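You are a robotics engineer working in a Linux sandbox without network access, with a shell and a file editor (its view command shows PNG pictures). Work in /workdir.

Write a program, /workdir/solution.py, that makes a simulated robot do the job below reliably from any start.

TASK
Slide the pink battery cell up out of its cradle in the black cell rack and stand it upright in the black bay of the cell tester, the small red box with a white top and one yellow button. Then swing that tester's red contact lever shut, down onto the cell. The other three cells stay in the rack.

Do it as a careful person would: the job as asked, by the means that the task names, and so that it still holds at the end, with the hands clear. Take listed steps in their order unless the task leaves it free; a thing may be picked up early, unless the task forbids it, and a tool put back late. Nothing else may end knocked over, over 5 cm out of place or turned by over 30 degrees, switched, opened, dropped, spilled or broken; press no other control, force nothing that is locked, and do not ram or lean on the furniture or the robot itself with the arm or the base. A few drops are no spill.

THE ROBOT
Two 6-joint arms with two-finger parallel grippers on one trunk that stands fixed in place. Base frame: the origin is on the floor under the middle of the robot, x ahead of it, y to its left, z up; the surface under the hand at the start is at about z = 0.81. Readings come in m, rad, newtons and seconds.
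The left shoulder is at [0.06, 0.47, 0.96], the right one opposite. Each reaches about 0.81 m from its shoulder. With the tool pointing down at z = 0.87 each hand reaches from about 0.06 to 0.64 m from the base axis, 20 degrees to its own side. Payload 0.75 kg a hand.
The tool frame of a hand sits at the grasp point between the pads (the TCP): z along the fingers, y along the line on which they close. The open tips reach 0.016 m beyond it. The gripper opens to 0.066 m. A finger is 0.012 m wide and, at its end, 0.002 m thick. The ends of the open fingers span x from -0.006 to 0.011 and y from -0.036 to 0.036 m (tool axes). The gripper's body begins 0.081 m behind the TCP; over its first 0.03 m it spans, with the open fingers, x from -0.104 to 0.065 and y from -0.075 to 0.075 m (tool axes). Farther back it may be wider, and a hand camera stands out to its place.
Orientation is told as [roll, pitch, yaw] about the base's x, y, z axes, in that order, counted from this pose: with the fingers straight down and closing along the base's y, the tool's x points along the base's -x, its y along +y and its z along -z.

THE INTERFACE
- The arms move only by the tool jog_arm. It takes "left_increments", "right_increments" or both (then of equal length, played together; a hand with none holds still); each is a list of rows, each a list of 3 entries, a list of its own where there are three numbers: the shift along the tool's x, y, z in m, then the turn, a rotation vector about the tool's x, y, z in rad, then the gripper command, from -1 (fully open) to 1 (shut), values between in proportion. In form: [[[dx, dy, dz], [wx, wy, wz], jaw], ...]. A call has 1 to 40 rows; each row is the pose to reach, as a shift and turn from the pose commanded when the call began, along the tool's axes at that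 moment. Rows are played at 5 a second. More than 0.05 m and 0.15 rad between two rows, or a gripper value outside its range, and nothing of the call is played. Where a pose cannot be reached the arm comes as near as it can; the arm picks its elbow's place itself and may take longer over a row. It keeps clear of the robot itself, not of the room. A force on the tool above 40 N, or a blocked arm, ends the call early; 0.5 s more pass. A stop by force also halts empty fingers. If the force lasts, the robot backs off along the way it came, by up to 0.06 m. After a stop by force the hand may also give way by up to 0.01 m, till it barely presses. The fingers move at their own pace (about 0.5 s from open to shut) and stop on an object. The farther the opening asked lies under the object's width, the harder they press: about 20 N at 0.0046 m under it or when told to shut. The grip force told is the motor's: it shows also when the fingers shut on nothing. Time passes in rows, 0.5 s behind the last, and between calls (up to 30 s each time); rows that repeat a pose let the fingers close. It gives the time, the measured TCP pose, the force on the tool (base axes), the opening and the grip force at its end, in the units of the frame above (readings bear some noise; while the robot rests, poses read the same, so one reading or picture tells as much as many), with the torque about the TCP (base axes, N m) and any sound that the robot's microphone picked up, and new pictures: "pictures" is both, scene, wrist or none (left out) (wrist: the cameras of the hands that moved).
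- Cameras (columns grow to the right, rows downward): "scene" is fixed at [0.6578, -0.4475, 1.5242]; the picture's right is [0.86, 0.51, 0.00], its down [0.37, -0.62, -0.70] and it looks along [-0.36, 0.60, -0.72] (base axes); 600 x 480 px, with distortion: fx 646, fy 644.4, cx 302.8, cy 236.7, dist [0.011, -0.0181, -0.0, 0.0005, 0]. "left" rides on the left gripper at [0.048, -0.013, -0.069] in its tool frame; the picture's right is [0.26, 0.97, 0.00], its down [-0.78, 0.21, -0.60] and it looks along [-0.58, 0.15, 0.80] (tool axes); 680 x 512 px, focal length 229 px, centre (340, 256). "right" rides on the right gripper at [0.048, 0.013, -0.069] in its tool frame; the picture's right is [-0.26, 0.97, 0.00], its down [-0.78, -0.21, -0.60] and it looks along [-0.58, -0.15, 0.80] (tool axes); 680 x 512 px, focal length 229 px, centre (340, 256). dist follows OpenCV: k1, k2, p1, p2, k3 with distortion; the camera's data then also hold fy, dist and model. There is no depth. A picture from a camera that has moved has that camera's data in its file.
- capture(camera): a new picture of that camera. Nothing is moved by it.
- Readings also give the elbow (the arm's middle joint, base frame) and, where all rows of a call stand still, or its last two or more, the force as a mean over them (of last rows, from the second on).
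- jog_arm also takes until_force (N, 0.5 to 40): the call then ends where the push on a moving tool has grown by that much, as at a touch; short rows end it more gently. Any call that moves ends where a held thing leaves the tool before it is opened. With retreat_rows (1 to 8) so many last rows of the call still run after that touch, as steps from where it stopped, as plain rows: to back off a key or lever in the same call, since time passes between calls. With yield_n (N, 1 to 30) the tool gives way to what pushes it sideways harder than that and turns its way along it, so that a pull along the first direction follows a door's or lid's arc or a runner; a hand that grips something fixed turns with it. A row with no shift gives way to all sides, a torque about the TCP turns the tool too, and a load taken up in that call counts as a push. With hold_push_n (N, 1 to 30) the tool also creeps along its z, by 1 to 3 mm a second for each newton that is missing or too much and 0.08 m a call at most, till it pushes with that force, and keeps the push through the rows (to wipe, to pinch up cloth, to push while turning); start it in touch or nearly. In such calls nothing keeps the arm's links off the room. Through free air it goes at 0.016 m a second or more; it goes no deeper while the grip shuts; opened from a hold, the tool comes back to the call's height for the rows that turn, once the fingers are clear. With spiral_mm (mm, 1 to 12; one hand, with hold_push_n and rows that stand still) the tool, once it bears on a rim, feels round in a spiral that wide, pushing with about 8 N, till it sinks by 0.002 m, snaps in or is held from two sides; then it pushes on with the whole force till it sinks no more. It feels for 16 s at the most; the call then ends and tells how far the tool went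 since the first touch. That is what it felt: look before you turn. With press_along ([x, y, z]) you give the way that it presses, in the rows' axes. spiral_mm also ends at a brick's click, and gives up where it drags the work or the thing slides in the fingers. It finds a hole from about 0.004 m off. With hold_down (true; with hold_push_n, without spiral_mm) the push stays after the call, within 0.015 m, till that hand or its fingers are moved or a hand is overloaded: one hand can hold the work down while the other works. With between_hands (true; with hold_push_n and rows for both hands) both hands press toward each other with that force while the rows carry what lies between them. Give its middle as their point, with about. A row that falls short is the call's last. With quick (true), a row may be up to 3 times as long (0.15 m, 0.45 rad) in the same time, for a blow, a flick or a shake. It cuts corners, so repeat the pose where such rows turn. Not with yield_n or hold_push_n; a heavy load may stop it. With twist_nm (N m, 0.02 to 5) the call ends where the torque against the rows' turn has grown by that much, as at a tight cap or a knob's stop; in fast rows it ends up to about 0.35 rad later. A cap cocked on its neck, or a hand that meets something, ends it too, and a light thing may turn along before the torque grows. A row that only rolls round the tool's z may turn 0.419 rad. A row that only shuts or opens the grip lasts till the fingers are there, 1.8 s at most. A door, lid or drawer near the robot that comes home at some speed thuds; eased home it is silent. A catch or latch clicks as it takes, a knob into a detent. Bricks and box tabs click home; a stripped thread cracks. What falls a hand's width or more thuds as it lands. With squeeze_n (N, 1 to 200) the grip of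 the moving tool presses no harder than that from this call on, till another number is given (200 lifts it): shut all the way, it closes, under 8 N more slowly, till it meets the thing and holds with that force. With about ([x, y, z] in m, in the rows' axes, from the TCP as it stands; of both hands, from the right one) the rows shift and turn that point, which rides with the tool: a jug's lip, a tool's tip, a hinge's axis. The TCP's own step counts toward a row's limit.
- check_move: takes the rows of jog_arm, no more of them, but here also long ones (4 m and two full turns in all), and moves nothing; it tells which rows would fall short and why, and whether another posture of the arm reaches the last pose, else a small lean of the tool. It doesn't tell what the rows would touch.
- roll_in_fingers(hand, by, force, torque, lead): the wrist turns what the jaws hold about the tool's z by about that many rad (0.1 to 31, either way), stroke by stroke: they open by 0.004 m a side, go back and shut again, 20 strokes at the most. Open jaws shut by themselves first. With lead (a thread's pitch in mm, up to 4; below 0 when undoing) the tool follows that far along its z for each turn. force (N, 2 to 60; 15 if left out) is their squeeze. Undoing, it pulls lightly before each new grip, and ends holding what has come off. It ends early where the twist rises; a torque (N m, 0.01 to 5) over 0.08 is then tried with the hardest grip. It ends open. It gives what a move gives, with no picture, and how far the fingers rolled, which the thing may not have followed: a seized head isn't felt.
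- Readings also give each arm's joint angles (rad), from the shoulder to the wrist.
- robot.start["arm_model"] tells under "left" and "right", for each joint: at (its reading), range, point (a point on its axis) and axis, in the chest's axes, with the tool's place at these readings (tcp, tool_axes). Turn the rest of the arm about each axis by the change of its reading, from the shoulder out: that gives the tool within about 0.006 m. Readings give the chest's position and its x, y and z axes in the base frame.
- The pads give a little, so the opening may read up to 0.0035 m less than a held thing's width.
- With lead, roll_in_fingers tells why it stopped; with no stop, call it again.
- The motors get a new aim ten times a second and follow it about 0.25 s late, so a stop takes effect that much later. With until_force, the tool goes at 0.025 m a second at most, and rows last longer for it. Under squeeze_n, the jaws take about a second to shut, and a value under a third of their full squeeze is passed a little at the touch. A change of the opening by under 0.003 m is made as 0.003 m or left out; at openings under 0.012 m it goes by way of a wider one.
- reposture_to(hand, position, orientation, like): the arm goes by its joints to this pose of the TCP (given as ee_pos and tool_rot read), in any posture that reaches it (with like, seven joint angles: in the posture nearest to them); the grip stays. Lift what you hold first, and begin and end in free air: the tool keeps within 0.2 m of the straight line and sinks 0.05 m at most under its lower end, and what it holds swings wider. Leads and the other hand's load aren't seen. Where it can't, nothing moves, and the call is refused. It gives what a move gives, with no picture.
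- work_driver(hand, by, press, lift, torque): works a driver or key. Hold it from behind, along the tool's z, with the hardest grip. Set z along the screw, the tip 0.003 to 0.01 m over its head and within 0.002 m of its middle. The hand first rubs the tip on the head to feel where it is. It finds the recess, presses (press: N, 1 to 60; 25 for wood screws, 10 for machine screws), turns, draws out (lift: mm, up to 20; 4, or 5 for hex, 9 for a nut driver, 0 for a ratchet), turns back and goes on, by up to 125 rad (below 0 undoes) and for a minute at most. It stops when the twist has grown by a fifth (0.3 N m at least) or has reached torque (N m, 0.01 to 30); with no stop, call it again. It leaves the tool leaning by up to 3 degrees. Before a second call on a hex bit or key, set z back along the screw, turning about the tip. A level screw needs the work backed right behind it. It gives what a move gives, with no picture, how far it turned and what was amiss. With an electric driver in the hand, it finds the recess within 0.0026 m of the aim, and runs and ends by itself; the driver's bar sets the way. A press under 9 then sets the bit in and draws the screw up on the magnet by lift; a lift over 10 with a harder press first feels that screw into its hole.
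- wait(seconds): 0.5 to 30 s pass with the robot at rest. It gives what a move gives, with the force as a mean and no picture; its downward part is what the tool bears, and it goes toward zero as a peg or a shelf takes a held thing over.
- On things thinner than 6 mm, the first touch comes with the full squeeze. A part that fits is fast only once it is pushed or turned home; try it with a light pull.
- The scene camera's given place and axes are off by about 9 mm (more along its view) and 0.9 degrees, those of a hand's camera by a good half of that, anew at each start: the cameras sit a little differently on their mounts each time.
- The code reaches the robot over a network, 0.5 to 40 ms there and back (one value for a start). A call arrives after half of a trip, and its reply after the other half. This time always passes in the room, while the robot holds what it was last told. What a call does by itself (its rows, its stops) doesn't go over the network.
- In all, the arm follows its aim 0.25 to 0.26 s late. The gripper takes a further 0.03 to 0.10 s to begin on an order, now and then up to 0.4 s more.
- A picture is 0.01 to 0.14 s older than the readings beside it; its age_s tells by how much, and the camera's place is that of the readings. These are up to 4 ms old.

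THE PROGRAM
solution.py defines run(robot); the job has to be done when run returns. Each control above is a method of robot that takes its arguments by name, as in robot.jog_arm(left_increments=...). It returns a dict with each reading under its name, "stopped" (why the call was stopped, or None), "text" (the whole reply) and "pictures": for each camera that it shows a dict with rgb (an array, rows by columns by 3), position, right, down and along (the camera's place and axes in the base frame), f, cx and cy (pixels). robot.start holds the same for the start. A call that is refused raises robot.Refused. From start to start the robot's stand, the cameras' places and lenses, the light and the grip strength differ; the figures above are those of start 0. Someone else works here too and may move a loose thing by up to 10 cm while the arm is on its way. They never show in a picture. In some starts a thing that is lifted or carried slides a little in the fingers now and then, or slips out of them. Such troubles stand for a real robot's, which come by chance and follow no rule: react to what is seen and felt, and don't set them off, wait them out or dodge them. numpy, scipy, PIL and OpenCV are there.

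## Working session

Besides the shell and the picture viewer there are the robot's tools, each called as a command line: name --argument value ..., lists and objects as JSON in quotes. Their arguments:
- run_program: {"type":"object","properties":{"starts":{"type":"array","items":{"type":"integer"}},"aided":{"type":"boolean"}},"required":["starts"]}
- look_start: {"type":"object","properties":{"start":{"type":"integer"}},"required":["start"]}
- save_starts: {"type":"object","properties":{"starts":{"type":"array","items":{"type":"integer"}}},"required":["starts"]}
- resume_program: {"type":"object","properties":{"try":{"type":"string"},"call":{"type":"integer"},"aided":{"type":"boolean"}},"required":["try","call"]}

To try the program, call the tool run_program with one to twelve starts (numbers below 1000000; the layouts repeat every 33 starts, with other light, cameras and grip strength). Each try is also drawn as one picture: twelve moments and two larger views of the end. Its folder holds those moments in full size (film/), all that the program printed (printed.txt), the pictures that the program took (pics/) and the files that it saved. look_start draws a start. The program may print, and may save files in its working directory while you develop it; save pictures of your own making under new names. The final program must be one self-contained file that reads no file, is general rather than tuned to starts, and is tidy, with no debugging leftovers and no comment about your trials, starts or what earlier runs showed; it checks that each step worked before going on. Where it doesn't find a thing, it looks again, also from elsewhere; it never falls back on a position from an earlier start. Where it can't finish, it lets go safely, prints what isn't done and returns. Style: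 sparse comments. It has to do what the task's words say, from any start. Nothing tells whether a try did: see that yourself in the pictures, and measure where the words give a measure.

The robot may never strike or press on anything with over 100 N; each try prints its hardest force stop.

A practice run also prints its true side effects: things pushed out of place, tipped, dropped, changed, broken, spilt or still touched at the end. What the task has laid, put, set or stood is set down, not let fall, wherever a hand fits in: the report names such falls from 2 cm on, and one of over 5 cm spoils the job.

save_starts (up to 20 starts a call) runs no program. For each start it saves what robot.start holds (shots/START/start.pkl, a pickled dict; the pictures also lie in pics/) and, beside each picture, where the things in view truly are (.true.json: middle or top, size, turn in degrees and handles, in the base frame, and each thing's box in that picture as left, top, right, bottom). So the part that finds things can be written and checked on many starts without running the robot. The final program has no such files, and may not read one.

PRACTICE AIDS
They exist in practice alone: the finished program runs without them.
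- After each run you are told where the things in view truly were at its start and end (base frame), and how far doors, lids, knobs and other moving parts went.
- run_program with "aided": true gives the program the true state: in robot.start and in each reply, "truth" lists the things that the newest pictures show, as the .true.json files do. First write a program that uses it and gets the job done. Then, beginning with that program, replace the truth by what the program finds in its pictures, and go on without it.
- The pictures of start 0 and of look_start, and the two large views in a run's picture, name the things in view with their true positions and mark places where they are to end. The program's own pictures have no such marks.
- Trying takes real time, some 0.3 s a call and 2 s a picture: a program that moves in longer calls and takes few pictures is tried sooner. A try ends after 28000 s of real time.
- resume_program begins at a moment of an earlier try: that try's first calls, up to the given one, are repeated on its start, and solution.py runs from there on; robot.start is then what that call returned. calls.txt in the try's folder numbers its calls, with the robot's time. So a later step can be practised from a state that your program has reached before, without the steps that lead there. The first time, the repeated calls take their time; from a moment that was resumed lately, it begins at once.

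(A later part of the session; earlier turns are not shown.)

run_program --starts '[2,6,7,9,10]' --aided true

```text
start 2: the program ran to its end; ended at 106 s after 70 calls; force stops 0; side effects: none; picture: runs/014_start2/film.png
truly, at the start (base frame, m): battery cell middle [0.522, 0.13, 0.849], turned -90.0 degrees; cell tester bay top [0.535, -0.022, 0.841], turned -90.0 degrees; cell tester bay contact lever middle [0.535, 0.009, 0.93], turned to 95.0 degrees (shut 0.0, open 95.0); battery cell middle [0.522, 0.176, 0.849], turned -90.0 degrees; battery cell middle [0.522, 0.084, 0.849], turned -90.0 degrees; cell rack middle [0.55, 0.13, 0.823], turned -90.0 degrees; battery cell middle [0.578, 0.176, 0.849], turned -90.0 degrees; cell tester test button middle [0.54, -0.082, 0.843], slid to -0.0 (shut 0.0, open 0.003); cell tester middle [0.57, -0.05, 0.862], turned -90.0 degrees; clamp meter middle [0.526, -0.317, 0.827], turned -168.0 degrees; second power console voltage knob middle [0.691, 0.27, 0.925], turned to -0.0 degrees (shut 0.0, open 228.0); second desk left drawer middle [0.482, 0.31, 0.691], slid to 0.0 (shut 0.0, open 0.32)
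truly, at the end (base frame, m): battery cell middle [0.534, -0.018, 0.873], turned -82.0 degrees; cell tester bay top [0.535, -0.019, 0.841], turned -91.0 degrees; cell tester bay contact lever middle [0.535, -0.012, 0.91], turned to 0.7 degrees (shut 0.0, open 95.0); clamp meter second range knob middle [0.525, -0.315, 0.854], turned to 0.0 degrees (shut 0.0, open 150.0); clamp meter middle [0.526, -0.317, 0.827], turned -168.0 degrees; second clamp meter jaw trigger middle [0.56, -0.361, 0.827], turned to -0.0 degrees (shut 0.0, open 28.0); battery cell middle [0.522, 0.176, 0.849], turned -90.0 degrees; second power console direct voltage knob middle [0.691, -0.34, 0.93], turned to 0.0 degrees (shut 0.0, open 240.0); battery cell middle [0.578, 0.176, 0.849], turned -90.0 degrees; second power console voltage knob middle [0.691, 0.27, 0.925], turned to -0.0 degrees (shut 0.0, open 228.0); battery cell middle [0.522, 0.084, 0.849], turned -90.0 degrees; second desk right drawer middle [0.482, -0.29, 0.691], slid to 0.0 (shut 0.0, open 0.32); cell rack middle [0.55, 0.13, 0.823], turned -90.0 degrees; second power console direct current switch middle [0.695, -0.24, 0.91], turned to -7.0 degrees (shut -7.0, open 7.0); cell tester test button middle [0.538, -0.079, 0.843], slid to -0.0 (shut 0.0, open 0.003)
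truly, parts that move: cell tester bay contact lever turns from 0 (shut) to 95 (open) degrees: 95 at the start, 0.7 to 95 on the way, 0.7 at the end; cell tester test button slides from 0 (shut) to 3 (open) mm: -0 at the start, -0 to -0 on the way, -0 at the end; second power console voltage knob turns from 0 (shut) to 228 (open) degrees: -0 at the start, -0 to -0 on the way, -0 at the end; second desk left drawer slides from 0 (shut) to 320 (open) mm: 0 at the start, 0 to 0 on the way, 0 at the end; second clamp meter jaw trigger turns from 0 (shut) to 28 (open) degrees: -0 at the start, -0 to -0 on the way, -0 at the end; second power console direct voltage knob turns from 0 (shut) to 240 (open) degrees: 0 at the start, 0 to 0 on the way, 0 at the end; second desk right drawer slides from 0 (shut) to 320 (open) mm: 0 at the start, 0 to 0 on the way, 0 at the end; second power console direct current switch turns from -7 (shut) to 7 (open) degrees: -7 at the start, -7 to -7 on the way, -7 at the end
Done: the pink cell stands in the bay and the lever is shut.

start 6: the program ran to its end; ended at 67 s after 46 calls; force stops 0; side effects: none; picture: runs/014_start6/film.png
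truly, at the start (base frame, m): battery cell middle [0.522, 0.08, 0.849], turned -90.0 degrees; cell tester bay top [0.535, -0.072, 0.841], turned -90.0 degrees; cell tester bay contact lever middle [0.535, -0.041, 0.93], turned to 95.0 degrees (shut 0.0, open 95.0); battery cell middle [0.522, 0.034, 0.849], turned -90.0 degrees; battery cell middle [0.522, 0.126, 0.849], turned -90.0 degrees; cell tester test button middle [0.54, -0.132, 0.843], slid to -0.0 (shut 0.0, open 0.003); cell rack middle [0.55, 0.08, 0.823], turned -90.0 degrees; battery cell middle [0.578, 0.126, 0.849], turned -90.0 degrees; cell tester middle [0.57, -0.1, 0.862], turned -90.0 degrees; clamp meter second range knob middle [0.525, -0.365, 0.854], turned to 0.0 degrees (shut 0.0, open 150.0); clamp meter middle [0.526, -0.367, 0.827], turned -168.0 degrees
truly, at the end (base frame, m): battery cell middle [0.535, -0.071, 0.873], turned -97.0 degrees; cell tester bay top [0.535, -0.072, 0.841], turned -90.0 degrees; cell tester bay contact lever middle [0.535, -0.065, 0.91], turned to 0.7 degrees (shut 0.0, open 95.0); clamp meter second range knob middle [0.525, -0.365, 0.854], turned to 0.0 degrees (shut 0.0, open 150.0); clamp meter middle [0.526, -0.367, 0.827], turned -168.0 degrees; second clamp meter jaw trigger middle [0.56, -0.411, 0.827], turned to -0.0 degrees (shut 0.0, open 28.0); battery cell middle [0.522, 0.125, 0.849], turned -90.0 degrees; second power console direct voltage knob middle [0.691, -0.39, 0.93], turned to 0.0 degrees (shut 0.0, open 240.0); cell tester test button middle [0.54, -0.132, 0.843], slid to -0.0 (shut 0.0, open 0.003); second desk right drawer middle [0.482, -0.34, 0.691], slid to 0.0 (shut 0.0, open 0.32); second power console start button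 middle [0.695, 0.412, 0.89], slid to -0.0 (shut 0.0, open 0.003); second power console direct current switch middle [0.695, -0.29, 0.91], turned to -7.0 degrees (shut -7.0, open 7.0); battery cell middle [0.578, 0.125, 0.849], turned -90.0 degrees; second desk left drawer middle [0.482, 0.26, 0.691], slid to 0.0 (shut 0.0, open 0.32); second power console voltage knob middle [0.691, 0.22, 0.925], turned to -0.0 degrees (shut 0.0, open 228.0)
truly, parts that move: cell tester bay contact lever turns from 0 (shut) to 95 (open) degrees: 95 at the start, 0.5 to 95 on the way, 0.7 at the end; cell tester test button slides from 0 (shut) to 3 (open) mm: -0 at the start, -0 to -0 on the way, -0 at the end; clamp meter second range knob turns from 0 (shut) to 150 (open) degrees: 0 at the start, 0 to 0 on the way, 0 at the end; second power console start button slides from 0 (shut) to 3 (open) mm: -0 at the start, -0 to -0 on the way, -0 at the end; second desk left drawer slides from 0 (shut) to 320 (open) mm: 0 at the start, 0 to 0 on the way, 0 at the end; second power console voltage knob turns from 0 (shut) to 228 (open) degrees: -0 at the start, -0 to -0 on the way, -0 at the end; second power console direct current switch turns from -7 (shut) to 7 (open) degrees: -7 at the start, -7 to -7 on the way, -7 at the end; second logic module gate knob turns from 0 (shut) to 100 (open) degrees: -0 at the start, -0 to -0 on the way, -0 at the end
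Done: the pink cell stands in the bay and the lever is shut.

start 7: the program ran to its end; ended at 67 s after 47 calls; force stops 0; side effects: none; picture: runs/014_start7/film.png
truly, at the start (base frame, m): battery cell middle [0.522, 0.18, 0.849], turned -90.0 degrees; cell tester bay top [0.535, 0.028, 0.841], turned -90.0 degrees; cell tester bay contact lever middle [0.535, 0.059, 0.93], turned to 95.0 degrees (shut 0.0, open 95.0); cell tester test button middle [0.54, -0.032, 0.843], slid to -0.0 (shut 0.0, open 0.003); clamp meter second range knob middle [0.525, -0.265, 0.854], turned to 0.0 degrees (shut 0.0, open 150.0); clamp meter middle [0.526, -0.267, 0.827], turned -168.0 degrees; cell tester middle [0.57, 0.0, 0.862], turned -90.0 degrees; battery cell middle [0.522, 0.226, 0.849], turned -90.0 degrees; battery cell middle [0.522, 0.134, 0.849], turned -90.0 degrees; second clamp meter jaw trigger middle [0.56, -0.311, 0.827], turned to -0.0 degrees (shut 0.0, open 28.0); battery cell middle [0.578, 0.226, 0.849], turned -90.0 degrees; second power console direct current switch middle [0.695, -0.19, 0.91], turned to -7.0 degrees (shut -7.0, open 7.0); cell rack middle [0.55, 0.18, 0.823], turned -90.0 degrees; second desk right drawer middle [0.482, -0.24, 0.691], slid to 0.0 (shut 0.0, open 0.32); second power console direct voltage knob middle [0.691, -0.29, 0.93], turned to 0.0 degrees (shut 0.0, open 240.0)
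truly, at the end (base frame, m): battery cell middle [0.534, 0.029, 0.873], turned -74.0 degrees; cell tester bay top [0.535, 0.028, 0.841], turned -90.0 degrees; cell tester bay contact lever middle [0.535, 0.035, 0.911], turned to 0.8 degrees (shut 0.0, open 95.0); clamp meter second range knob middle [0.525, -0.265, 0.854], turned to 0.0 degrees (shut 0.0, open 150.0); battery cell middle [0.522, 0.226, 0.849], turned -90.0 degrees; clamp meter middle [0.526, -0.267, 0.827], turned -168.0 degrees; second clamp meter jaw trigger middle [0.56, -0.311, 0.827], turned to -0.0 degrees (shut 0.0, open 28.0); battery cell middle [0.578, 0.226, 0.849], turned -90.0 degrees; battery cell middle [0.522, 0.134, 0.849], turned -90.0 degrees; cell rack middle [0.55, 0.18, 0.823], turned -90.0 degrees; second power console voltage knob middle [0.691, 0.32, 0.925], turned to -0.0 degrees (shut 0.0, open 228.0); second power console direct voltage knob middle [0.691, -0.29, 0.93], turned to 0.0 degrees (shut 0.0, open 240.0); second desk right drawer middle [0.482, -0.24, 0.691], slid to 0.0 (shut 0.0, open 0.32)
truly, parts that move: cell tester bay contact lever turns from 0 (shut) to 95 (open) degrees: 95 at the start, 0.6 to 95 on the way, 0.8 at the end; cell tester test button slides from 0 (shut) to 3 (open) mm: -0 at the start, -0 to -0 on the way, -0 at the end; clamp meter second range knob turns from 0 (shut) to 150 (open) degrees: 0 at the start, 0 to 0 on the way, 0 at the end; second clamp meter jaw trigger turns from 0 (shut) to 28 (open) degrees: -0 at the start, -0 to -0 on the way, -0 at the end; second power console direct current switch turns from -7 (shut) to 7 (open) degrees: -7 at the start, -7 to -7 on the way, -7 at the end; second desk right drawer slides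 from 0 (shut) to 320 (open) mm: 0 at the start, 0 to 0 on the way, 0 at the end; second power console direct voltage knob turns from 0 (shut) to 240 (open) degrees: 0 at the start, 0 to 0 on the way, 0 at the end; second power console voltage knob turns from 0 (shut) to 228 (open) degrees: -0 at the start, -0 to -0 on the way, -0 at the end
Done: the pink cell stands in the bay and the lever is shut.

start 9: the program ran to its end; ended at 66 s after 45 calls; force stops 0; side effects: none; picture: runs/014_start9/film.png
truly, at the start (base frame, m): battery cell middle [0.522, 0.08, 0.849], turned -90.0 degrees; cell tester bay top [0.535, -0.072, 0.841], turned -90.0 degrees; cell tester bay contact lever middle [0.535, -0.041, 0.93], turned to 95.0 degrees (shut 0.0, open 95.0); cell tester test button middle [0.54, -0.132, 0.843], slid to -0.0 (shut 0.0, open 0.003); battery cell middle [0.522, 0.034, 0.849], turned -90.0 degrees; battery cell middle [0.522, 0.126, 0.849], turned -90.0 degrees; clamp meter second range knob middle [0.525, -0.365, 0.854], turned to 0.0 degrees (shut 0.0, open 150.0); cell tester middle [0.57, -0.1, 0.862], turned -90.0 degrees; cell rack middle [0.55, 0.08, 0.823], turned -90.0 degrees; clamp meter middle [0.526, -0.367, 0.827], turned -168.0 degrees; battery cell middle [0.578, 0.126, 0.849], turned -90.0 degrees; second clamp meter jaw trigger middle [0.56, -0.411, 0.827], turned to -0.0 degrees (shut 0.0, open 28.0); second power console direct current switch middle [0.695, -0.29, 0.91], turned to -7.0 degrees (shut -7.0, open 7.0)
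truly, at the end (base frame, m): battery cell middle [0.535, -0.073, 0.873], turned -93.0 degrees; cell tester bay top [0.535, -0.072, 0.841], turned -90.0 degrees; cell tester bay contact lever middle [0.535, -0.065, 0.91], turned to 0.7 degrees (shut 0.0, open 95.0); clamp meter second range knob middle [0.525, -0.365, 0.854], turned to 0.0 degrees (shut 0.0, open 150.0); clamp meter middle [0.526, -0.367, 0.827], turned -168.0 degrees; second clamp meter jaw trigger middle [0.56, -0.411, 0.827], turned to -0.0 degrees (shut 0.0, open 28.0); battery cell middle [0.521, 0.125, 0.849], turned -90.0 degrees; second power console direct voltage knob middle [0.691, -0.39, 0.93], turned to 0.0 degrees (shut 0.0, open 240.0); cell tester test button middle [0.54, -0.132, 0.843], slid to -0.0 (shut 0.0, open 0.003); second desk right drawer middle [0.482, -0.34, 0.691], slid to 0.0 (shut 0.0, open 0.32); second power console start button middle [0.695, 0.412, 0.89], slid to -0.0 (shut 0.0, open 0.003); second power console direct current switch middle [0.695, -0.29, 0.91], turned to -7.0 degrees (shut -7.0, open 7.0); battery cell middle [0.577, 0.125, 0.849], turned -90.0 degrees; second power console stop button middle [0.695, 0.47, 0.89], slid to -0.0 (shut 0.0, open 0.003); second desk left drawer middle [0.482, 0.26, 0.691], slid to 0.0 (shut 0.0, open 0.32); second power console voltage knob middle [0.691, 0.22, 0.925], turned to -0.0 degrees (shut 0.0, open 228.0)
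truly, parts that move: cell tester bay contact lever turns from 0 (shut) to 95 (open) degrees: 95 at the start, 0.6 to 95 on the way, 0.7 at the end; cell tester test button slides from 0 (shut) to 3 (open) mm: -0 at the start, -0 to -0 on the way, -0 at the end; clamp meter second range knob turns from 0 (shut) to 150 (open) degrees: 0 at the start, 0 to 0 on the way, 0 at the end; second clamp meter jaw trigger turns from 0 (shut) to 28 (open) degrees: -0 at the start, -0 to -0 on the way, -0 at the end; second power console direct current switch turns from -7 (shut) to 7 (open) degrees: -7 at the start, -7 to -7 on the way, -7 at the end; second power console start button slides from 0 (shut) to 3 (open) mm: -0 at the start, -0 to -0 on the way, -0 at the end; second power console stop button slides from 0 (shut) to 3 (open) mm: -0 at the start, -0 to -0 on the way, -0 at the end; second desk left drawer slides from 0 (shut) to 320 (open) mm: 0 at the start, 0 to 0 on the way, 0 at the end
Done: the pink cell stands in the bay and the lever is shut.

start 10: the program ran to its end; ended at 70 s after 50 calls; force stops 0; side effects: none; picture: runs/014_start10/film.png
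truly, at the start (base frame, m): battery cell middle [0.522, 0.18, 0.849], turned -90.0 degrees; cell tester bay top [0.535, 0.028, 0.841], turned -90.0 degrees; cell tester bay contact lever middle [0.535, 0.059, 0.93], turned to 95.0 degrees (shut 0.0, open 95.0); battery cell middle [0.522, 0.226, 0.849], turned -90.0 degrees; battery cell middle [0.522, 0.134, 0.849], turned -90.0 degrees; battery cell middle [0.578, 0.226, 0.849], turned -90.0 degrees; cell tester test button middle [0.54, -0.032, 0.843], slid to -0.0 (shut 0.0, open 0.003); cell rack middle [0.55, 0.18, 0.823], turned -90.0 degrees; clamp meter second range knob middle [0.525, -0.265, 0.854], turned to 0.0 degrees (shut 0.0, open 150.0); clamp meter middle [0.526, -0.267, 0.827], turned -168.0 degrees; cell tester middle [0.57, 0.0, 0.862], turned -90.0 degrees; second power console voltage knob middle [0.691, 0.32, 0.925], turned to -0.0 degrees (shut 0.0, open 228.0); second clamp meter jaw trigger middle [0.56, -0.311, 0.827], turned to -0.0 degrees (shut 0.0, open 28.0); second desk left drawer middle [0.482, 0.36, 0.691], slid to 0.0 (shut 0.0, open 0.32); second desk right drawer middle [0.482, -0.24, 0.691], slid to 0.0 (shut 0.0, open 0.32); second power console direct current switch middle [0.695, -0.19, 0.91], turned to -7.0 degrees (shut -7.0, open 7.0)
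truly, at the end (base frame, m): battery cell middle [0.536, 0.026, 0.873], turned -95.0 degrees; cell tester bay top [0.535, 0.028, 0.841], turned -90.0 degrees; cell tester bay contact lever middle [0.535, 0.035, 0.911], turned to 0.8 degrees (shut 0.0, open 95.0); clamp meter second range knob middle [0.525, -0.265, 0.854], turned to 0.0 degrees (shut 0.0, open 150.0); battery cell middle [0.522, 0.227, 0.849], turned -90.0 degrees; clamp meter middle [0.526, -0.267, 0.827], turned -168.0 degrees; second clamp meter jaw trigger middle [0.56, -0.311, 0.827], turned to -0.0 degrees (shut 0.0, open 28.0); battery cell middle [0.578, 0.227, 0.849], turned -90.0 degrees; battery cell middle [0.522, 0.135, 0.849], turned -90.0 degrees; cell rack middle [0.55, 0.181, 0.823], turned -90.0 degrees; second power console voltage knob middle [0.691, 0.32, 0.925], turned to -0.0 degrees (shut 0.0, open 228.0); second power console direct voltage knob middle [0.691, -0.29, 0.93], turned to 0.0 degrees (shut 0.0, open 240.0); second desk right drawer middle [0.482, -0.24, 0.691], slid to 0.0 (shut 0.0, open 0.32); second power console start button middle [0.695, 0.512, 0.89], slid to -0.0 (shut 0.0, open 0.003)
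truly, parts that move: cell tester bay contact lever turns from 0 (shut) to 95 (open) degrees: 95 at the start, 0.7 to 95 on the way, 0.8 at the end; cell tester test button slides from 0 (shut) to 3 (open) mm: -0 at the start, -0 to -0 on the way, -0 at the end; clamp meter second range knob turns from 0 (shut) to 150 (open) degrees: 0 at the start, 0 to 0 on the way, 0 at the end; second power console voltage knob turns from 0 (shut) to 228 (open) degrees: -0 at the start, -0 to -0 on the way, -0 at the end; second clamp meter jaw trigger turns from 0 (shut) to 28 (open) degrees: -0 at the start, -0 to -0 on the way, -0 at the end; second desk left drawer slides from 0 (shut) to 320 (open) mm: 0 at the start, 0 to 0 on the way, 0 at the end; second desk right drawer slides from 0 (shut) to 320 (open) mm: 0 at the start, 0 to 0 on the way, 0 at the end; second power console direct current switch turns from -7 (shut) to 7 (open) degrees: -7 at the start, -7 to -7 on the way, -7 at the end
Done: the pink cell stands in the bay and the lever is shut.
```

```bash
cd /workdir && ls && cat build.sh && wc -l dev/*.py && cat dev/p1_vision.py
```

```text
build.sh
dev
dev_v1
mont.py
pics
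runs
shots
solution.py
start0
summ.py
cd /workdir && cat dev/p1_vision.py dev/p2_arm.py dev/p3_job.py $( [ "$1" = final ] || echo dev/log.py ) > solution.py && python3 -c "import ast;ast.parse(open('solution.py').read())"
    38 dev/ba.py
    23 dev/e1.py
    34 dev/e2.py
    74 dev/e3.py
    19 dev/e4.py
    30 dev/h1.py
    25 dev/h2.py
    26 dev/ik.py
    15 dev/j1.py
    33 dev/j2.py
    24 dev/j3.py
    17 dev/j4.py
    17 dev/j5.py
    43 dev/lib0.py
    80 dev/log.py
    56 dev/model.py
   490 dev/p1_vision.py
   165 dev/p2_arm.py
   436 dev/p3_job.py
    12 dev/plan1.py
    15 dev/res.py
    16 dev/sheet.py
    31 dev/show.py
    31 dev/t1.py
    50 dev/t2.py
    49 dev/t3.py
    27 dev/t4.py
    24 dev/t5.py
    14 dev/t6.py
    13 dev/t7.py
    21 dev/t8.py
    22 dev/t9.py
    19 dev/tr.py
    22 dev/v1.py
   193 dev/vis.py
    20 dev/x1.py
     8 dev/x2.py
  2232 total
"""Move the pink cell from the rack into the tester's bay, then shut the contact lever on it.

Things are modelled as convex solids whose outlines are fitted to the pictures. A fit from a hand
camera places the thing relative to that hand, which cancels the error of the arm's readings.
"""
import functools

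import cv2
import numpy as np
from numpy.linalg import inv, norm
from scipy.spatial import ConvexHull
from scipy.spatial.transform import Rotation

DESK, CONSOLE = 0.81, 0.66
UP, FLAT = np.array([0., 0., 1.]), np.array([1., 1., 0.])

# Sizes in m. The tester's and the rack's frames lie on the desk, the cell's at its foot.
CELL_RADIUS, CELL_LENGTH, BEVEL = 0.00918, 0.0645, 0.0012
BAY, BAY_RIM = np.array([-0.035, 0.028, 0.031]), 0.053
BUTTON = np.array([-0.03, -0.032, 0.037])
PIVOT, LEVER_LENGTH, LEVER_BACK = np.array([-0.035, 0.056, 0.099]), 0.0436, 0.0035
SEATS = [np.array([x, y, 0.0065]) for x in (-0.028, 0.028) for y in (-0.046, 0., 0.046)]
CRADLE_RIM = 0.027

BLACK, WHITE, STEEL, GLASS = (25, 25, 27), (240, 240, 228), (130, 130, 130), (190, 215, 195)
PINK, YELLOW, RED, GREY = (200, 105, 160), (240, 205, 20), (170, 35, 35), (170, 172, 178)


class Failed(Exception):
    """A step did not work."""


class Lost(Failed):
    """Trying again will not help."""


# ---------------------------------------------------------------- geometry

def turn(rotvec):
    return Rotation.from_rotvec(rotvec).as_matrix()


def rotvec(R):
    return Rotation.from_matrix(R).as_rotvec()


def pose(R=np.eye(3), p=(0, 0, 0)):
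    T = np.eye(4)
    T[:3, :3], T[:3, 3] = R, p
    return T


def shift(p):
    return pose(p=p)


def apply(T, P):
    return P @ T[:3, :3].T + T[:3, 3]


def angle_between(a, b):
    return np.degrees(np.arctan2(norm(np.cross(a, b)), np.dot(a, b)))


def hand_axes(heading, pitch):
    """Tool axes with the fingers raised by pitch from straight down, toward heading (degrees)."""
    return Rotation.from_euler('yz', [-pitch, heading], degrees=True).as_matrix() @ np.diag([-1., 1., -1.])


def box(x0, x1, y0, y1, z0, z1):
    return np.array([[x, y, z] for x in (x0, x1) for y in (y0, y1) for z in (z0, z1)])


def block(x, y, z0, z1):
    return box(-x, x, -y, y, z0, z1)


def perimeter(x, y, z):
    along = np.linspace(-1, 1, int(max(x, y) / .002))
    return np.array([p for t in along for side in (-1, 1) for p in ([t * x, side * y, z], [side * x, t * y, z])])


def lathe(*profile, n=32):
    a = np.arange(n) * 2 * np.pi / n
    return np.vstack([np.c_[r * np.cos(a), r * np.sin(a), np.full(n, z)] for r, z in profile])


# ---------------------------------------------------------------- models

class Solid:
    """Convex part. Higher layers cover lower ones; without a colour it only hides what is behind."""

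    def __init__(self, points, colour, layer, traced=True):
        self.points, self.colour, self.layer = points, colour, layer
        self.traced = traced and colour is not None


def cell_solid(foot=(0, 0, 0), colour=PINK, start=BEVEL):
    return Solid(lathe((CELL_RADIUS, start), (CELL_RADIUS, CELL_LENGTH - BEVEL)) + foot, colour, 4)


def seated_cell(foot, rim, colour=PINK):
    sunk = rim - foot[2]
    return [cell_solid(foot, colour, sunk + .003), Solid(lathe((.0105, sunk - .004), (.0105, sunk + .005)) + foot, None, 4.1)]


def tester_model():
    post = np.vstack([block(.0043, .0034, .029, .094), block(.0052, .0025, .029, .094)])
    return [Solid(np.vstack([block(.0685, .057, .004, .0275), block(.0655, .06, .004, .0275)]), RED, 0, traced=False),
            Solid(block(.07, .06, .0287, .029), WHITE, 1),
            Solid(box(.0255, .0545, -.0432, .0432, .029, .0315), BLACK, 2),
            Solid(box(.0288, .0512, -.0399, .0399, .0314, .0315), GLASS, 3),
            Solid(lathe((.0124, .029), (.0124, .0323)) + BUTTON * FLAT, STEEL, 3),
            Solid(lathe((.009, .0323), (.009, .0375), (.008, .0385)) + BUTTON * FLAT, YELLOW, 4),
            Solid(block(.01385, .0139, .029, .05285) + BAY * FLAT, BLACK, 4),
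            Solid(post + PIVOT * FLAT, BLACK, 4),
            Solid(block(.0085, .005, -.007, .005) + PIVOT, None, 5),
            *(Solid(lathe((.0018, .029), (.0018, .0295), n=12) + [x, y, 0], STEEL, 2)
              for x in (-.0643, .0643) for y in (-.0539, .0539))]


def lever_frame(angle):
    return pose(turn([-np.radians(angle), 0, 0]), PIVOT)


def lever_solid(angle):
    return Solid(apply(lever_frame(angle), box(-.005, .005, -LEVER_LENGTH, -.005, -.0007, LEVER_BACK)), RED, 4)


def rack_model(cells):
    """cells: colour by seat number."""
    plate = np.vstack([block(.0497, .0697, .0019, .0031), block(.0487, .0687, .0004, .0039)])
    solids = [Solid(plate, BLACK, 0)] + [Solid(block(.0138, .0138, .004, .0267) + s * FLAT, BLACK, 1) for s in SEATS]
    for seat, colour in cells.items():
        solids += seated_cell(SEATS[seat], CRADLE_RIM, colour)
    return solids


def finger_model(opening):
    tip = box(-.0009, .009, .0001, .0017, .016, .016)
    waist = box(-.0135, .0163, .0035, .0175, -.02, -.02)
    root = np.vstack([box(-.014, .017, .002, .018, -.018, -.018), box(-.022, .027, .004, .028, -.046, -.046),
                      box(-.022, .02, .005, .03, -.062, -.062)])
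    solids = []
    for side in (-1, 1):
        solids += [Solid((np.vstack([tip, waist]) + [0, opening / 2, 0]) * [1, side, 1], BLACK, 8),
                   Solid((root + [0, opening / 2, 0]) * [1, side, 1], None, 9)]
    return solids


# ---------------------------------------------------------------- fitting outlines

class View:
    """A picture with its camera. T is the camera's pose; hidden marks pixels that show other things."""

    def __init__(self, picture):
        self.rgb = np.ascontiguousarray(picture['rgb'], np.float32)
        self.size = np.array(self.rgb.shape[1::-1])
        self.f = np.array([picture['f'], picture.get('fy', picture['f'])])
        self.centre = np.array([picture['cx'], picture['cy']]) - .5
        self.dist = np.array(picture.get('dist', np.zeros(5)), float)
        axes = Rotation.from_matrix(np.c_[picture['right'], picture['down'], picture['along']])
        self.T = pose(axes.as_matrix(), picture['position'])
        self.hidden = np.zeros(self.rgb.shape[:2], bool)
        self.blurred = {}

    def project(self, T, points):
        P = apply(inv(self.T) @ T, points)
        q = P[..., :2] / np.maximum(P[..., 2:], 1e-3)
        r2 = np.minimum((q * q).sum(-1, keepdims=True), 1)
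        return q * (1 + self.dist[0] * r2 + self.dist[1] * r2 * r2) * self.f + self.centre

    def depth(self, T, points):
        return apply(inv(self.T) @ T, points)[..., 2]

    def on_level(self, pixel, z):
        ray = self.T[:3, :3] @ np.r_[(pixel - self.centre) / self.f, 1]
        return self.T[:3, 3] + ray * (z - self.T[2, 3]) / min(ray[2], -1e-3)

    def colours(self, pixels, blur=0):
        if blur and blur not in self.blurred:
            self.blurred[blur] = cv2.GaussianBlur(self.rgb, (0, 0), blur)
        image, mode = (self.blurred[blur], cv2.INTER_NEAREST) if blur else (self.rgb, cv2.INTER_CUBIC)
        u, v = np.moveaxis(np.float32(pixels), -1, 0)
        return cv2.remap(image, np.ascontiguousarray(u), np.ascontiguousarray(v), mode, borderMode=cv2.BORDER_REPLICATE)

    def lookup(self, image, pixels):
        u, v = np.clip(np.round(pixels).astype(int), 0, self.size - 1).T
        return image[v, u]

    def draw(self, solids, T):
        """Which solid each pixel shows, the corners of each one's outline, and the drawing order."""
        eye = (inv(T) @ self.T)[:2, 3]
        order = sorted(range(len(solids)), key=lambda i: (solids[i].layer, -norm(solids[i].points[:, :2].mean(0) - eye)))
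        label = np.full(self.hidden.shape, -1, np.int32)
        corners = {}
        for i in order:
            points = solids[i].points[self.depth(T, solids[i].points) > .004]
            if len(points) > 3:
                pixels = self.project(T, points)
                hull = cv2.convexHull(np.float32(pixels), returnPoints=False).ravel()
                cv2.fillConvexPoly(label, np.int32(np.round(pixels[hull] * 16)), i, shift=4)
                corners[i] = points[hull]
        return label, corners, np.argsort(order)

    def hide(self, solids, T, margin=4):
        covered = np.uint8(self.draw(solids, T)[0] >= 0)
        self.hidden = self.hidden | (cv2.dilate(covered, np.ones((2 * margin + 1,) * 2, np.uint8)) > 0)

    def mask(self, hues, saturation):
        """Pixels of that colour, with the colour cast taken out."""
        cast = np.median(self.rgb[self.rgb.min(2) > np.percentile(self.rgb.min(2), 70) - 1], 0)
        hsv = cv2.cvtColor(np.float32(cv2.GaussianBlur(self.rgb, (0, 0), .7) / cast), cv2.COLOR_RGB2HSV)
        mask = (hsv[..., 0] > hues[0]) & (hsv[..., 0] < hues[1]) & (hsv[..., 1] > saturation) & (hsv[..., 2] > .2)
        return cv2.morphologyEx(np.uint8(mask), cv2.MORPH_OPEN, np.ones((2, 2), np.uint8))

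    def pink(self):
        return self.mask((302, 348), .2)


def colour_step(inner, outer):
    """Change of colour from outside to inside an outline. Against an unknown ground only hue is relied on."""
    inner = np.array(inner, float)
    if outer is None:
        outer = np.full(3, inner.mean()) if np.ptp(inner) > 60 else GREY
    return inner - outer


def outline(view, solids, T, gap=3.):
    """Visible outline samples: points, pixels, outward normals, expected colour steps; None if too few."""
    label, corners, rank = view.draw(solids, T)
    found = []
    for i, V in corners.items():
        if not solids[i].traced:
            continue
        pixels, depth = view.project(T, V), view.depth(T, V)
        sides = np.roll(pixels, -1, 0) - pixels
        length = norm(sides, axis=1) + 1e-9
        start = np.cumsum(length) - length
        s = np.arange(gap / 2, min(length.sum(), 6000), gap)
        a = np.searchsorted(start, s, 'right') - 1
        b = (a + 1) % len(V)
        t = (s - start[a]) / length[a]
        t = (t * depth[a] / (t * depth[a] + (1 - t) * depth[b]))[:, None]
        X = V[a] * (1 - t) + V[b] * t
        x = view.project(T, X)
        n = sides[a, ::-1] * [1, -1] / length[a, None]
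        n *= np.sign(((x - pixels.mean(0)) * n).sum(1))[:, None]
        behind = view.lookup(label, x + 2.7 * n)
        ok = (x > 5).all(1) & (x < view.size - 6).all(1) & ~view.lookup(view.hidden, x)
        ok &= (view.lookup(label, x - 1.7 * n) == i) & (view.lookup(label, x + 1.6 * n) == behind)
        for j in np.unique(behind[ok]):
            if j >= 0 and (rank[j] >= rank[i] or solids[j].colour in (None, solids[i].colour)):
                continue
            use = ok & (behind == j)
            step = colour_step(solids[i].colour, solids[j].colour if j >= 0 else None)
            found.append(np.c_[X[use], x[use], n[use], np.tile(step, (use.sum(), 1))])
    return np.split(np.vstack(found), [3, 5, 7], 1) if sum(map(len, found)) >= 12 else None


def find_edges(view, x, n, step, reach):
    """For each sample the nearest clear edge along its normal, and how far it is to be trusted."""
    s = np.arange(-reach - 1.5, reach + 1.6, .5)
    line = x[:, None] + s[:, None] * n[:, None]
    profile = sum(view.colours(line + k * n[:, None, ::-1] * [-1, 1]) for k in (-1, 0, 1)) / 3
    change, s = profile[:, :-4] - profile[:, 4:], s[2:-2]
    g = norm(change, axis=2)
    g *= (change * step[:, None]).sum(2) > -.3 * g * norm(step, axis=1)[:, None]
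    peak = (g[:, 1:-1] >= g[:, :-2]) & (g[:, 1:-1] > g[:, 2:])
    merit = peak * np.sqrt(g[:, 1:-1]) * np.exp(-.5 * (s[1:-1] / reach) ** 2)
    k = merit.argmax(1) + 1
    before, top, after = (g[np.arange(len(x)), k + d] for d in (-1, 0, 1))
    offset = s[k] + np.clip(.25 * (before - after) / np.minimum(before - 2 * top + after, -1e-6), -.5, .5)
    return x + offset[:, None] * n, np.clip((top - 8) / 30, 0, 1) * (merit.max(1) > 0)


def refine(view, solids, T, prior, doubt, reaches=(6, 4, 3, 2, 2)):
    """Pose that puts the outline on the edges, and the share of the outline that then lies on one.

    doubt: how far the pose may lie from prior, as three shifts and three turns in the model's axes.
    """
    stiffness = 1 / np.square(doubt)
    share = 0
    for reach in reaches:
        samples = outline(view, solids, T, 3 if len(solids) > 1 else 1.5)
        if samples is None:
            return T, 0
        X, x, n, step = samples
        edges, trust = find_edges(view, x, n, step, reach)
        for i in range(4):
            miss = ((view.project(T, X) - edges) * n).sum(1)
            moved = [view.project(T @ pose(turn(d[3:]), d[:3]), X) for d in np.eye(6) * 1e-5]
            J = (((moved - edges) * n).sum(2) - miss).T / 1e-5
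            scale = max(.4, reach / (2 + 1.5 * i))
            w = trust / (1 + (miss / scale) ** 2) ** 2 / (2 * scale) ** 2
            D = inv(prior) @ T
            pull = stiffness * np.r_[D[:3, 3], rotvec(D[:3, :3])]
            d = -np.linalg.solve(J.T @ (J * w[:, None]) + np.diag(stiffness), J.T @ (w * miss) + pull)
            T = T @ pose(turn(d[3:]), d[:3])
        share = np.sum((np.abs(miss) < .8) & (trust > .15)) / max(len(miss), 70)
    return T, share


def match(view, samples, T, moves, width):
    """How well the colours on both sides of the outline agree, for each move (shift, turn) of the model."""
    X, _, n, step = (a[::max(1, len(a) // 150)] for a in samples)
    middle = samples[0].mean(0)
    x = view.project(T, (X - middle) @ turn(moves[:, 3:]).transpose(0, 2, 1) + middle + moves[:, None, :3])
    change = view.colours(x - width * n, width / 2) - view.colours(x + width * n, width / 2)
    return np.clip(1.5 * (change * step).sum(2) / (step * step).sum(1), -1, 1).mean(1)


def search(view, solids, T, doubt):
    """Random search round T that narrows down on the best matches."""
    samples = outline(view, solids, T)
    if samples is None:
        return T
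    rng = np.random.default_rng(0)
    pixels = max(doubt[:3]) * view.f[0] / np.median(view.depth(T, samples[0]))
    best = np.zeros((1, 6))
    for part, count in ((1, 1500), (.4, 800), (.2, 800), (.1, 500)):
        spread = np.multiply(doubt, [part] * 3 + [max(part, .3)] * 3)
        moves = np.vstack([best, best[rng.integers(len(best), size=count)] + rng.normal(size=(count, 6)) * spread])
        score = match(view, samples, T, moves, int(np.clip(pixels * part * .4, 2, 9)))
        best = moves[np.argsort(-score)[:int(40 * part) + 4]]
    middle = samples[0].mean(0)
    return T @ pose(turn(best[0, 3:]), middle + best[0, :3]) @ shift(-middle)


def fit(view, solids, guess, doubt):
    """The better of a fit from the guess and, unless that is plainly right, one from a search round it."""
    best = refine(view, solids, guess, guess, doubt)
    if best[1] < .8:
        best = max(best, refine(view, solids, search(view, solids, guess, doubt), guess, doubt), key=lambda f: f[1])
    return best


# ---------------------------------------------------------------- finding things

FOUND = .6
ROUGH = [.01, .01, .01, .04, .04, .06]


def patches(mask):
    _, label, stats, _ = cv2.connectedComponentsWithStats(mask)
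    ranked = 1 + np.argsort(-stats[1:, cv2.CC_STAT_AREA])
    return [np.argwhere(label == i)[:, ::-1] for i in ranked[:40] if stats[i, cv2.CC_STAT_AREA] >= 12]


def locate(view, mask, area, variants, doubt=ROUGH):
    """Look for a model on the desk round the mask's patches of about that area.

    variants: (solids, the patch's place in them). Gives the pose and the variant's number, or None.
    """
    trials = []
    moves = np.array([[x, y, 0, 0, 0, 0] for x in np.linspace(-.008, .008, 5) for y in np.linspace(-.008, .008, 5)])
    for patch in patches(mask):
        for number, (solids, place) in enumerate(variants):
            spot = view.on_level(patch.mean(0), DESK + place[2])
            scale = view.f[0] / view.depth(np.eye(4), spot)
            if not (.25 < spot[0] < CONSOLE + .02 and abs(spot[1]) < .7 and .15 < len(patch) / (area * scale ** 2) < 2.5):
                continue
            for heading in np.radians(np.arange(0, 360, 12)):
                T = pose(turn(heading * UP), spot) @ shift(-place)
                samples = outline(view, solids, T, gap=4)
                if samples is not None:
                    score = match(view, samples, T, moves, int(np.clip(.005 * scale, 2, 9)))
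                    trials.append((score.max(), T @ shift(moves[score.argmax(), :3]), number))
    trials.sort(key=lambda t: -t[0])
    fits = [(*fit(view, variants[number][0], T, doubt), number) for _, T, number in trials[:4]]
    T, share, number = max(fits, key=lambda f: f[1], default=(None, 0, 0))
    return (T, number) if share > FOUND else None


def pink_along(view, cell, heights):
    """Whether the side of the cell that faces the camera is pink at these heights."""
    eye = (inv(cell) @ view.T)[:3, 3] * FLAT
    lines = [turn(a * UP) @ eye / norm(eye) * CELL_RADIUS + heights[:, None] * UP for a in np.linspace(-.6, .6, 5)]
    return sum(view.lookup(view.pink, view.project(cell, line)) for line in lines) >= 2


def slide_of(view, cell):
    """How far along its axis the cell lies from that pose, going by its top; None if it is not there."""
    heights = np.arange(0, CELL_LENGTH + .025, .0003)
    pink = heights[pink_along(view, cell, heights)]
    return pink.max() - CELL_LENGTH if len(pink) > 30 else None


class Thing:
    T = solids = None

    def follow(self, view):
        """Fit it anew. Gives how far it is from where it was thought to be, inf if it is not in view."""
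        before = self.T
        T, share = fit(view, self.solids, before, ROUGH)
        if share > FOUND:
            self.T = T
        elif not self.find(view):
            return np.inf
        return norm(self.T[:3, 3] - before[:3, 3])


class Tester(Thing):
    name, solids = 'cell tester', tester_model()

    def find(self, view):
        found = locate(view, view.mask((38, 68), .45), 3e-4, [(self.solids, BUTTON)])
        if found:
            self.T = found[0]
        return bool(found)

    @property
    def mouth(self):
        return self.T @ shift(BAY * FLAT + BAY_RIM * UP)

    def holds_cell(self, view):
        return pink_along(view, self.T @ shift(BAY), np.linspace(.028, .058, 20)).mean() > .75

    def lever_angle(self, view):
        """Degrees from shut, or None if the lever is not seen."""
        scores = []
        for angle in range(-8, 102):
            samples = outline(view, [lever_solid(angle)], self.T, gap=2)
            if samples is not None:
                scores.append((match(view, samples, self.T, np.zeros((1, 6)), 2)[0], angle))
        score, angle = max(scores, default=(0, 0))
        return angle if score > .3 else None

    def obstacles(self):
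        post = [block(.0052, .0034, z, z) + PIVOT for z in np.arange(-.07, 0, .005)]
        hinge = [block(.0085, .005, z, z) + PIVOT for z in np.arange(-.008, .008, .004)]
        lever = [box(-.005, .005, -.0034, .0075, z, z) + PIVOT for z in np.arange(0, .046, .004)]
        body = [perimeter(.07, .06, .029), perimeter(.014, .014, BAY_RIM - .008) + BAY * FLAT, lathe((.01, 0), n=12) + BUTTON]
        return apply(self.T, np.vstack(post + hinge + lever + body))


class Rack(Thing):
    name = 'rack with the pink cell'

    def find(self, view):
        # The rack looks the same from both sides, so one row of seats covers all cases.
        variants = [(rack_model({seat: PINK}), SEATS[seat] + .042 * UP) for seat in range(3)]
        found = locate(view, view.pink, 7e-4, variants)
        if not found:
            return False
        self.T, self.seat = found
        self.others = {}
        for seat in set(range(len(SEATS))) - {self.seat}:
            side = view.project(self.T, SEATS[seat] + np.linspace(.04, .056, 9)[:, None] * UP)
            colour = tuple(np.median(view.colours(side[None])[0], 0).tolist())
            samples = outline(view, [cell_solid(SEATS[seat], colour, .03)], self.T) if np.ptp(colour) > 60 else None
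            if samples is not None and match(view, samples, self.T, np.zeros((1, 6)), 2)[0] > .4:
                self.others[seat] = colour
        self.solids = rack_model({self.seat: PINK, **self.others})
        return True

    @property
    def cell(self):
        return self.T @ shift(SEATS[self.seat])

    @property
    def mouth(self):
        return self.T @ shift(SEATS[self.seat] * FLAT + CRADLE_RIM * UP)

    def obstacles(self):
        cell = lathe(*((CELL_RADIUS, z) for z in np.linspace(.02, CELL_LENGTH, 8)), n=12)
        cradles = [perimeter(.014, .014, CRADLE_RIM - .005) + seat * FLAT for seat in SEATS]
        return apply(self.T, np.vstack([cell + SEATS[seat] for seat in self.others] + cradles))


class LooseCell(Thing):
    """The pink cell out of any holder. Its frame is level and lies at its middle."""
    name = 'pink cell'
    STANDING = shift(-CELL_LENGTH / 2 * UP)
    LYING = pose(turn([0, np.pi / 2, 0])) @ STANDING

    def find(self, view):
        rests = [(self.LYING, CELL_RADIUS), (self.STANDING, CELL_LENGTH / 2)]
        models = [[Solid(apply(rest, cell_solid().points), PINK, 4)] for rest, _ in rests]
        variants = [([Solid(model[0].points + z * UP, PINK, 4)], z * UP) for model, (_, z) in zip(models, rests)]
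        found = locate(view, view.pink, 1.2e-3, variants, [.01, .01, .01, .04, .1, .1])
        if found:
            T, number = found
            self.T, self.rest, self.solids = T @ shift(rests[number][1] * UP), rests[number][0], models[number]
        return bool(found)

    @property
    def cell(self):
        return self.T @ self.rest
```

```bash
cd /workdir && cat dev/p2_arm.py
```

```text
# ---------------------------------------------------------------- arms

JOINTS = [0, 1, 3, 4, 5, 6]
SLACK = np.array([5, 42, 18, 5.5, 8.5, 6]) * 1e-3
WIDE, REACH = 0.066, 0.61
WRIST = shift([0, 0, -.2])


def between(A, B, parts):
    spin = rotvec(B[:3, :3] @ A[:3, :3].T)
    return [pose(turn(spin * t) @ A[:3, :3], A[:3, 3] + t * (B[:3, 3] - A[:3, 3])) for t in np.arange(1, parts + 1) / parts]


def steps(A, B, length, angle):
    D = inv(A) @ B
    return between(A, B, int(max(norm(D[:3, 3]) / length, norm(rotvec(D[:3, :3])) / angle)) + 1)


class Arm:
    """Each joint stops short of its aim by its sag and half its slack, so moves aim that much beyond."""

    def __init__(self, robot, side):
        self.robot, self.side, self.outward = robot, side, 1 if side == 'left' else -1
        model = robot.start['arm_model'][side]
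        chest = pose(np.transpose(robot.start['chest axes']), robot.start['chest position'])
        self.zero, self.limits, points, axes = (np.array([model[k][j] for j in JOINTS]) for k in ('at', 'range', 'point', 'axis'))
        self.points, self.axes = apply(chest, points), axes / norm(axes, axis=1)[:, None] @ chest[:3, :3].T
        self.tool = chest @ pose(Rotation.from_matrix(np.transpose(model['tool_axes'])).as_matrix(), model['tcp'])
        self.read(robot.start)
        self.aim, self.sag = self.T, np.zeros(6)
        self.jaw, self.mount = WIDE, None

    def read(self, reply):
        R = Rotation.from_euler('xyz', reply[self.side + '_tool_rot']).as_matrix() @ hand_axes(0, 0)
        self.T = pose(R, reply[self.side + '_ee_pos'])
        self.opening = reply[self.side + '_opening']
        self.q = self.inverse(self.T, np.array(reply[self.side + '_joint angles'])[JOINTS])[0]

    def forward(self, q):
        """The tool's pose, and a point on each joint's axis with its direction."""
        T, points, axes = np.eye(4), [], []
        for R, point, axis in zip(turn(self.axes * (q - self.zero)[:, None]), self.points, self.axes):
            points.append(apply(T, point))
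            axes.append(T[:3, :3] @ axis)
            T = T @ pose(R, point - R @ point)
        return T @ self.tool, np.array(points), np.array(axes)

    def inverse(self, goal, q):
        """Joint angles near q for that pose, and whether they reach it."""
        for _ in range(25):
            T, points, axes = self.forward(q)
            miss = np.r_[goal[:3, 3] - T[:3, 3], .2 * rotvec(goal[:3, :3] @ T[:3, :3].T)]
            if norm(miss) < 1e-5:
                return q, True
            J = np.c_[np.cross(axes, T[:3, 3] - points), .2 * axes].T
            d = np.linalg.solve(J.T @ J + 1e-5 * np.eye(6), J.T @ miss)
            q = np.clip(q + d / max(1, np.abs(d).max() / .4), *self.limits.T)
        return q, False

    def posture(self, T):
        """Joint angles for that pose, or None."""
        if norm((T @ WRIST)[:3, 3] - self.points[1]) < REACH:
            for roll in (1.7, -1.4):
                q, reached = self.inverse(T, np.array([.8, .6, 1.5, -.8, 1., roll]))
                if reached:
                    return q

    def strain(self, T):
        """0 in an easy posture, 1 where the elbow or the wrist is nearly straight or a joint near its stop."""
        q = self.posture(T)
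        if q is None:
            return np.inf
        near_stop = 1 - np.abs(q[:, None] - self.limits).min(1) / .3
        return norm(np.maximum([(1.35 - q[2]) / .5, (.7 - q[4]) / .35, *near_stop], 0))

    def jog(self, increments, **options):
        rows = [[D[:3, 3].tolist(), rotvec(D[:3, :3]).tolist(), 1 - 2 * self.jaw / WIDE] for D in increments]
        reply = self.robot.jog_arm(**{self.side + '_increments': rows}, **options)
        self.read(reply)
        if reply['stopped'] or options:
            self.aim = self.forward(self.q + self.sag)[0]
        return reply['stopped']

    def play(self, aims):
        rows = [self.aim]
        for aim in aims:
            rows += steps(rows[-1], aim, .045, .14)
        for i in range(1, len(rows), 40):
            stopped = self.jog(inv(rows[i - 1]) @ rows[i:i + 40])
            if stopped:
                raise Failed(f'the {self.side} arm {stopped}')
        self.aim = aims[-1]

    def move(self, *goals, pace=.025, free=True):
        """Go through the poses in straight lines, pace m a row. Unless free, the hand may be touching something."""
        path, start = [self.q], self.T
        for goal in goals:
            for T in steps(start, goal, pace, 4 * pace):
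                q, reached = self.inverse(T, path[-1])
                if not reached:
                    raise Failed(f'the {self.side} arm cannot reach {np.round(goal[:3, 3], 3)}')
                path.append(q)
            start = goal
        path = np.array(path)
        resting = np.clip(self.inverse(self.aim, self.q)[0] - self.q - self.sag, -.3 * SLACK, .3 * SLACK)
        leads = self.sag + np.where(np.ptp(path, axis=0) > 1e-3, np.sign(np.diff(path, axis=0)) * SLACK / 2, resting)
        self.play([self.forward(q)[0] for q in (path[0] + leads[0], *(path[1:] + leads), path[-1] + leads[-1])])
        if free:
            self.sag += .5 * (path[-1] - self.q) * (np.abs(path[-1] - path[0]) > .004)

    def go(self, *goals, within=.002, pace=.025):
        """Move through free air and correct until the hand is that near the last pose."""
        for _ in range(3):
            self.move(*goals, pace=pace)
            goals = goals[-1:]
            D = inv(goals[0]) @ self.T
            if max(norm(D[:3, 3]), .06 * norm(rotvec(D[:3, :3]))) < within:
                break

    def travel(self, goal):
        """A long move: the wrist goes straight while the hand turns the way round that the joints allow."""
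        q = self.posture(goal)
        if q is None:
            raise Failed(f'the {self.side} arm cannot reach {np.round(goal[:3, 3], 3)}')
        start, end = (self.T @ WRIST)[:3, 3], (goal @ WRIST)[:3, 3]
        self.move(*(pose(self.forward(self.q + t * (q - self.q))[0][:3, :3], start + t * (end - start)) @ inv(WRIST)
                    for t in np.arange(1, 7) / 6))

    def nudge(self, offset):
        """Shift the aim without turning it, which keeps the wrist steady."""
        self.play([shift(offset) @ self.aim])

    def lower(self, depth):
        """Sink by that much at most, till the hand stays behind its aim. Tells whether it did."""
        lag = 0
        for _ in range(int(depth / .003)):
            height = self.T[2, 3]
            self.nudge(-.003 * UP)
            lag = max(lag + .003 - (height - self.T[2, 3]), 0)
            if lag > .007:
                return True
        return False

    def feel(self, direction):
        """Press that way and let the robot feel round for the hole."""
        self.jog([np.eye(4)] * 3, hold_push_n=5, spiral_mm=3, press_along=(direction @ self.aim[:3, :3]).tolist())

    def grip(self, opening):
        self.jaw = opening
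        self.play([self.aim] * 3)

    def look(self):
        """A picture from the hand. The open fingers' place in it tells how the camera sits on its mount."""
        view = View(self.robot.capture(camera=self.side)['pictures'][self.side])
        fingers = finger_model(self.opening)
        if self.mount is None and self.opening > .03:
            seen, share = fit(view, fingers, self.T, [.005] * 3 + [.006] * 3)
            if share > FOUND:
                self.mount = inv(seen) @ view.T
        if self.mount is not None:
            view.T = self.T @ self.mount
        view.hide(fingers, self.T)
        return view
```

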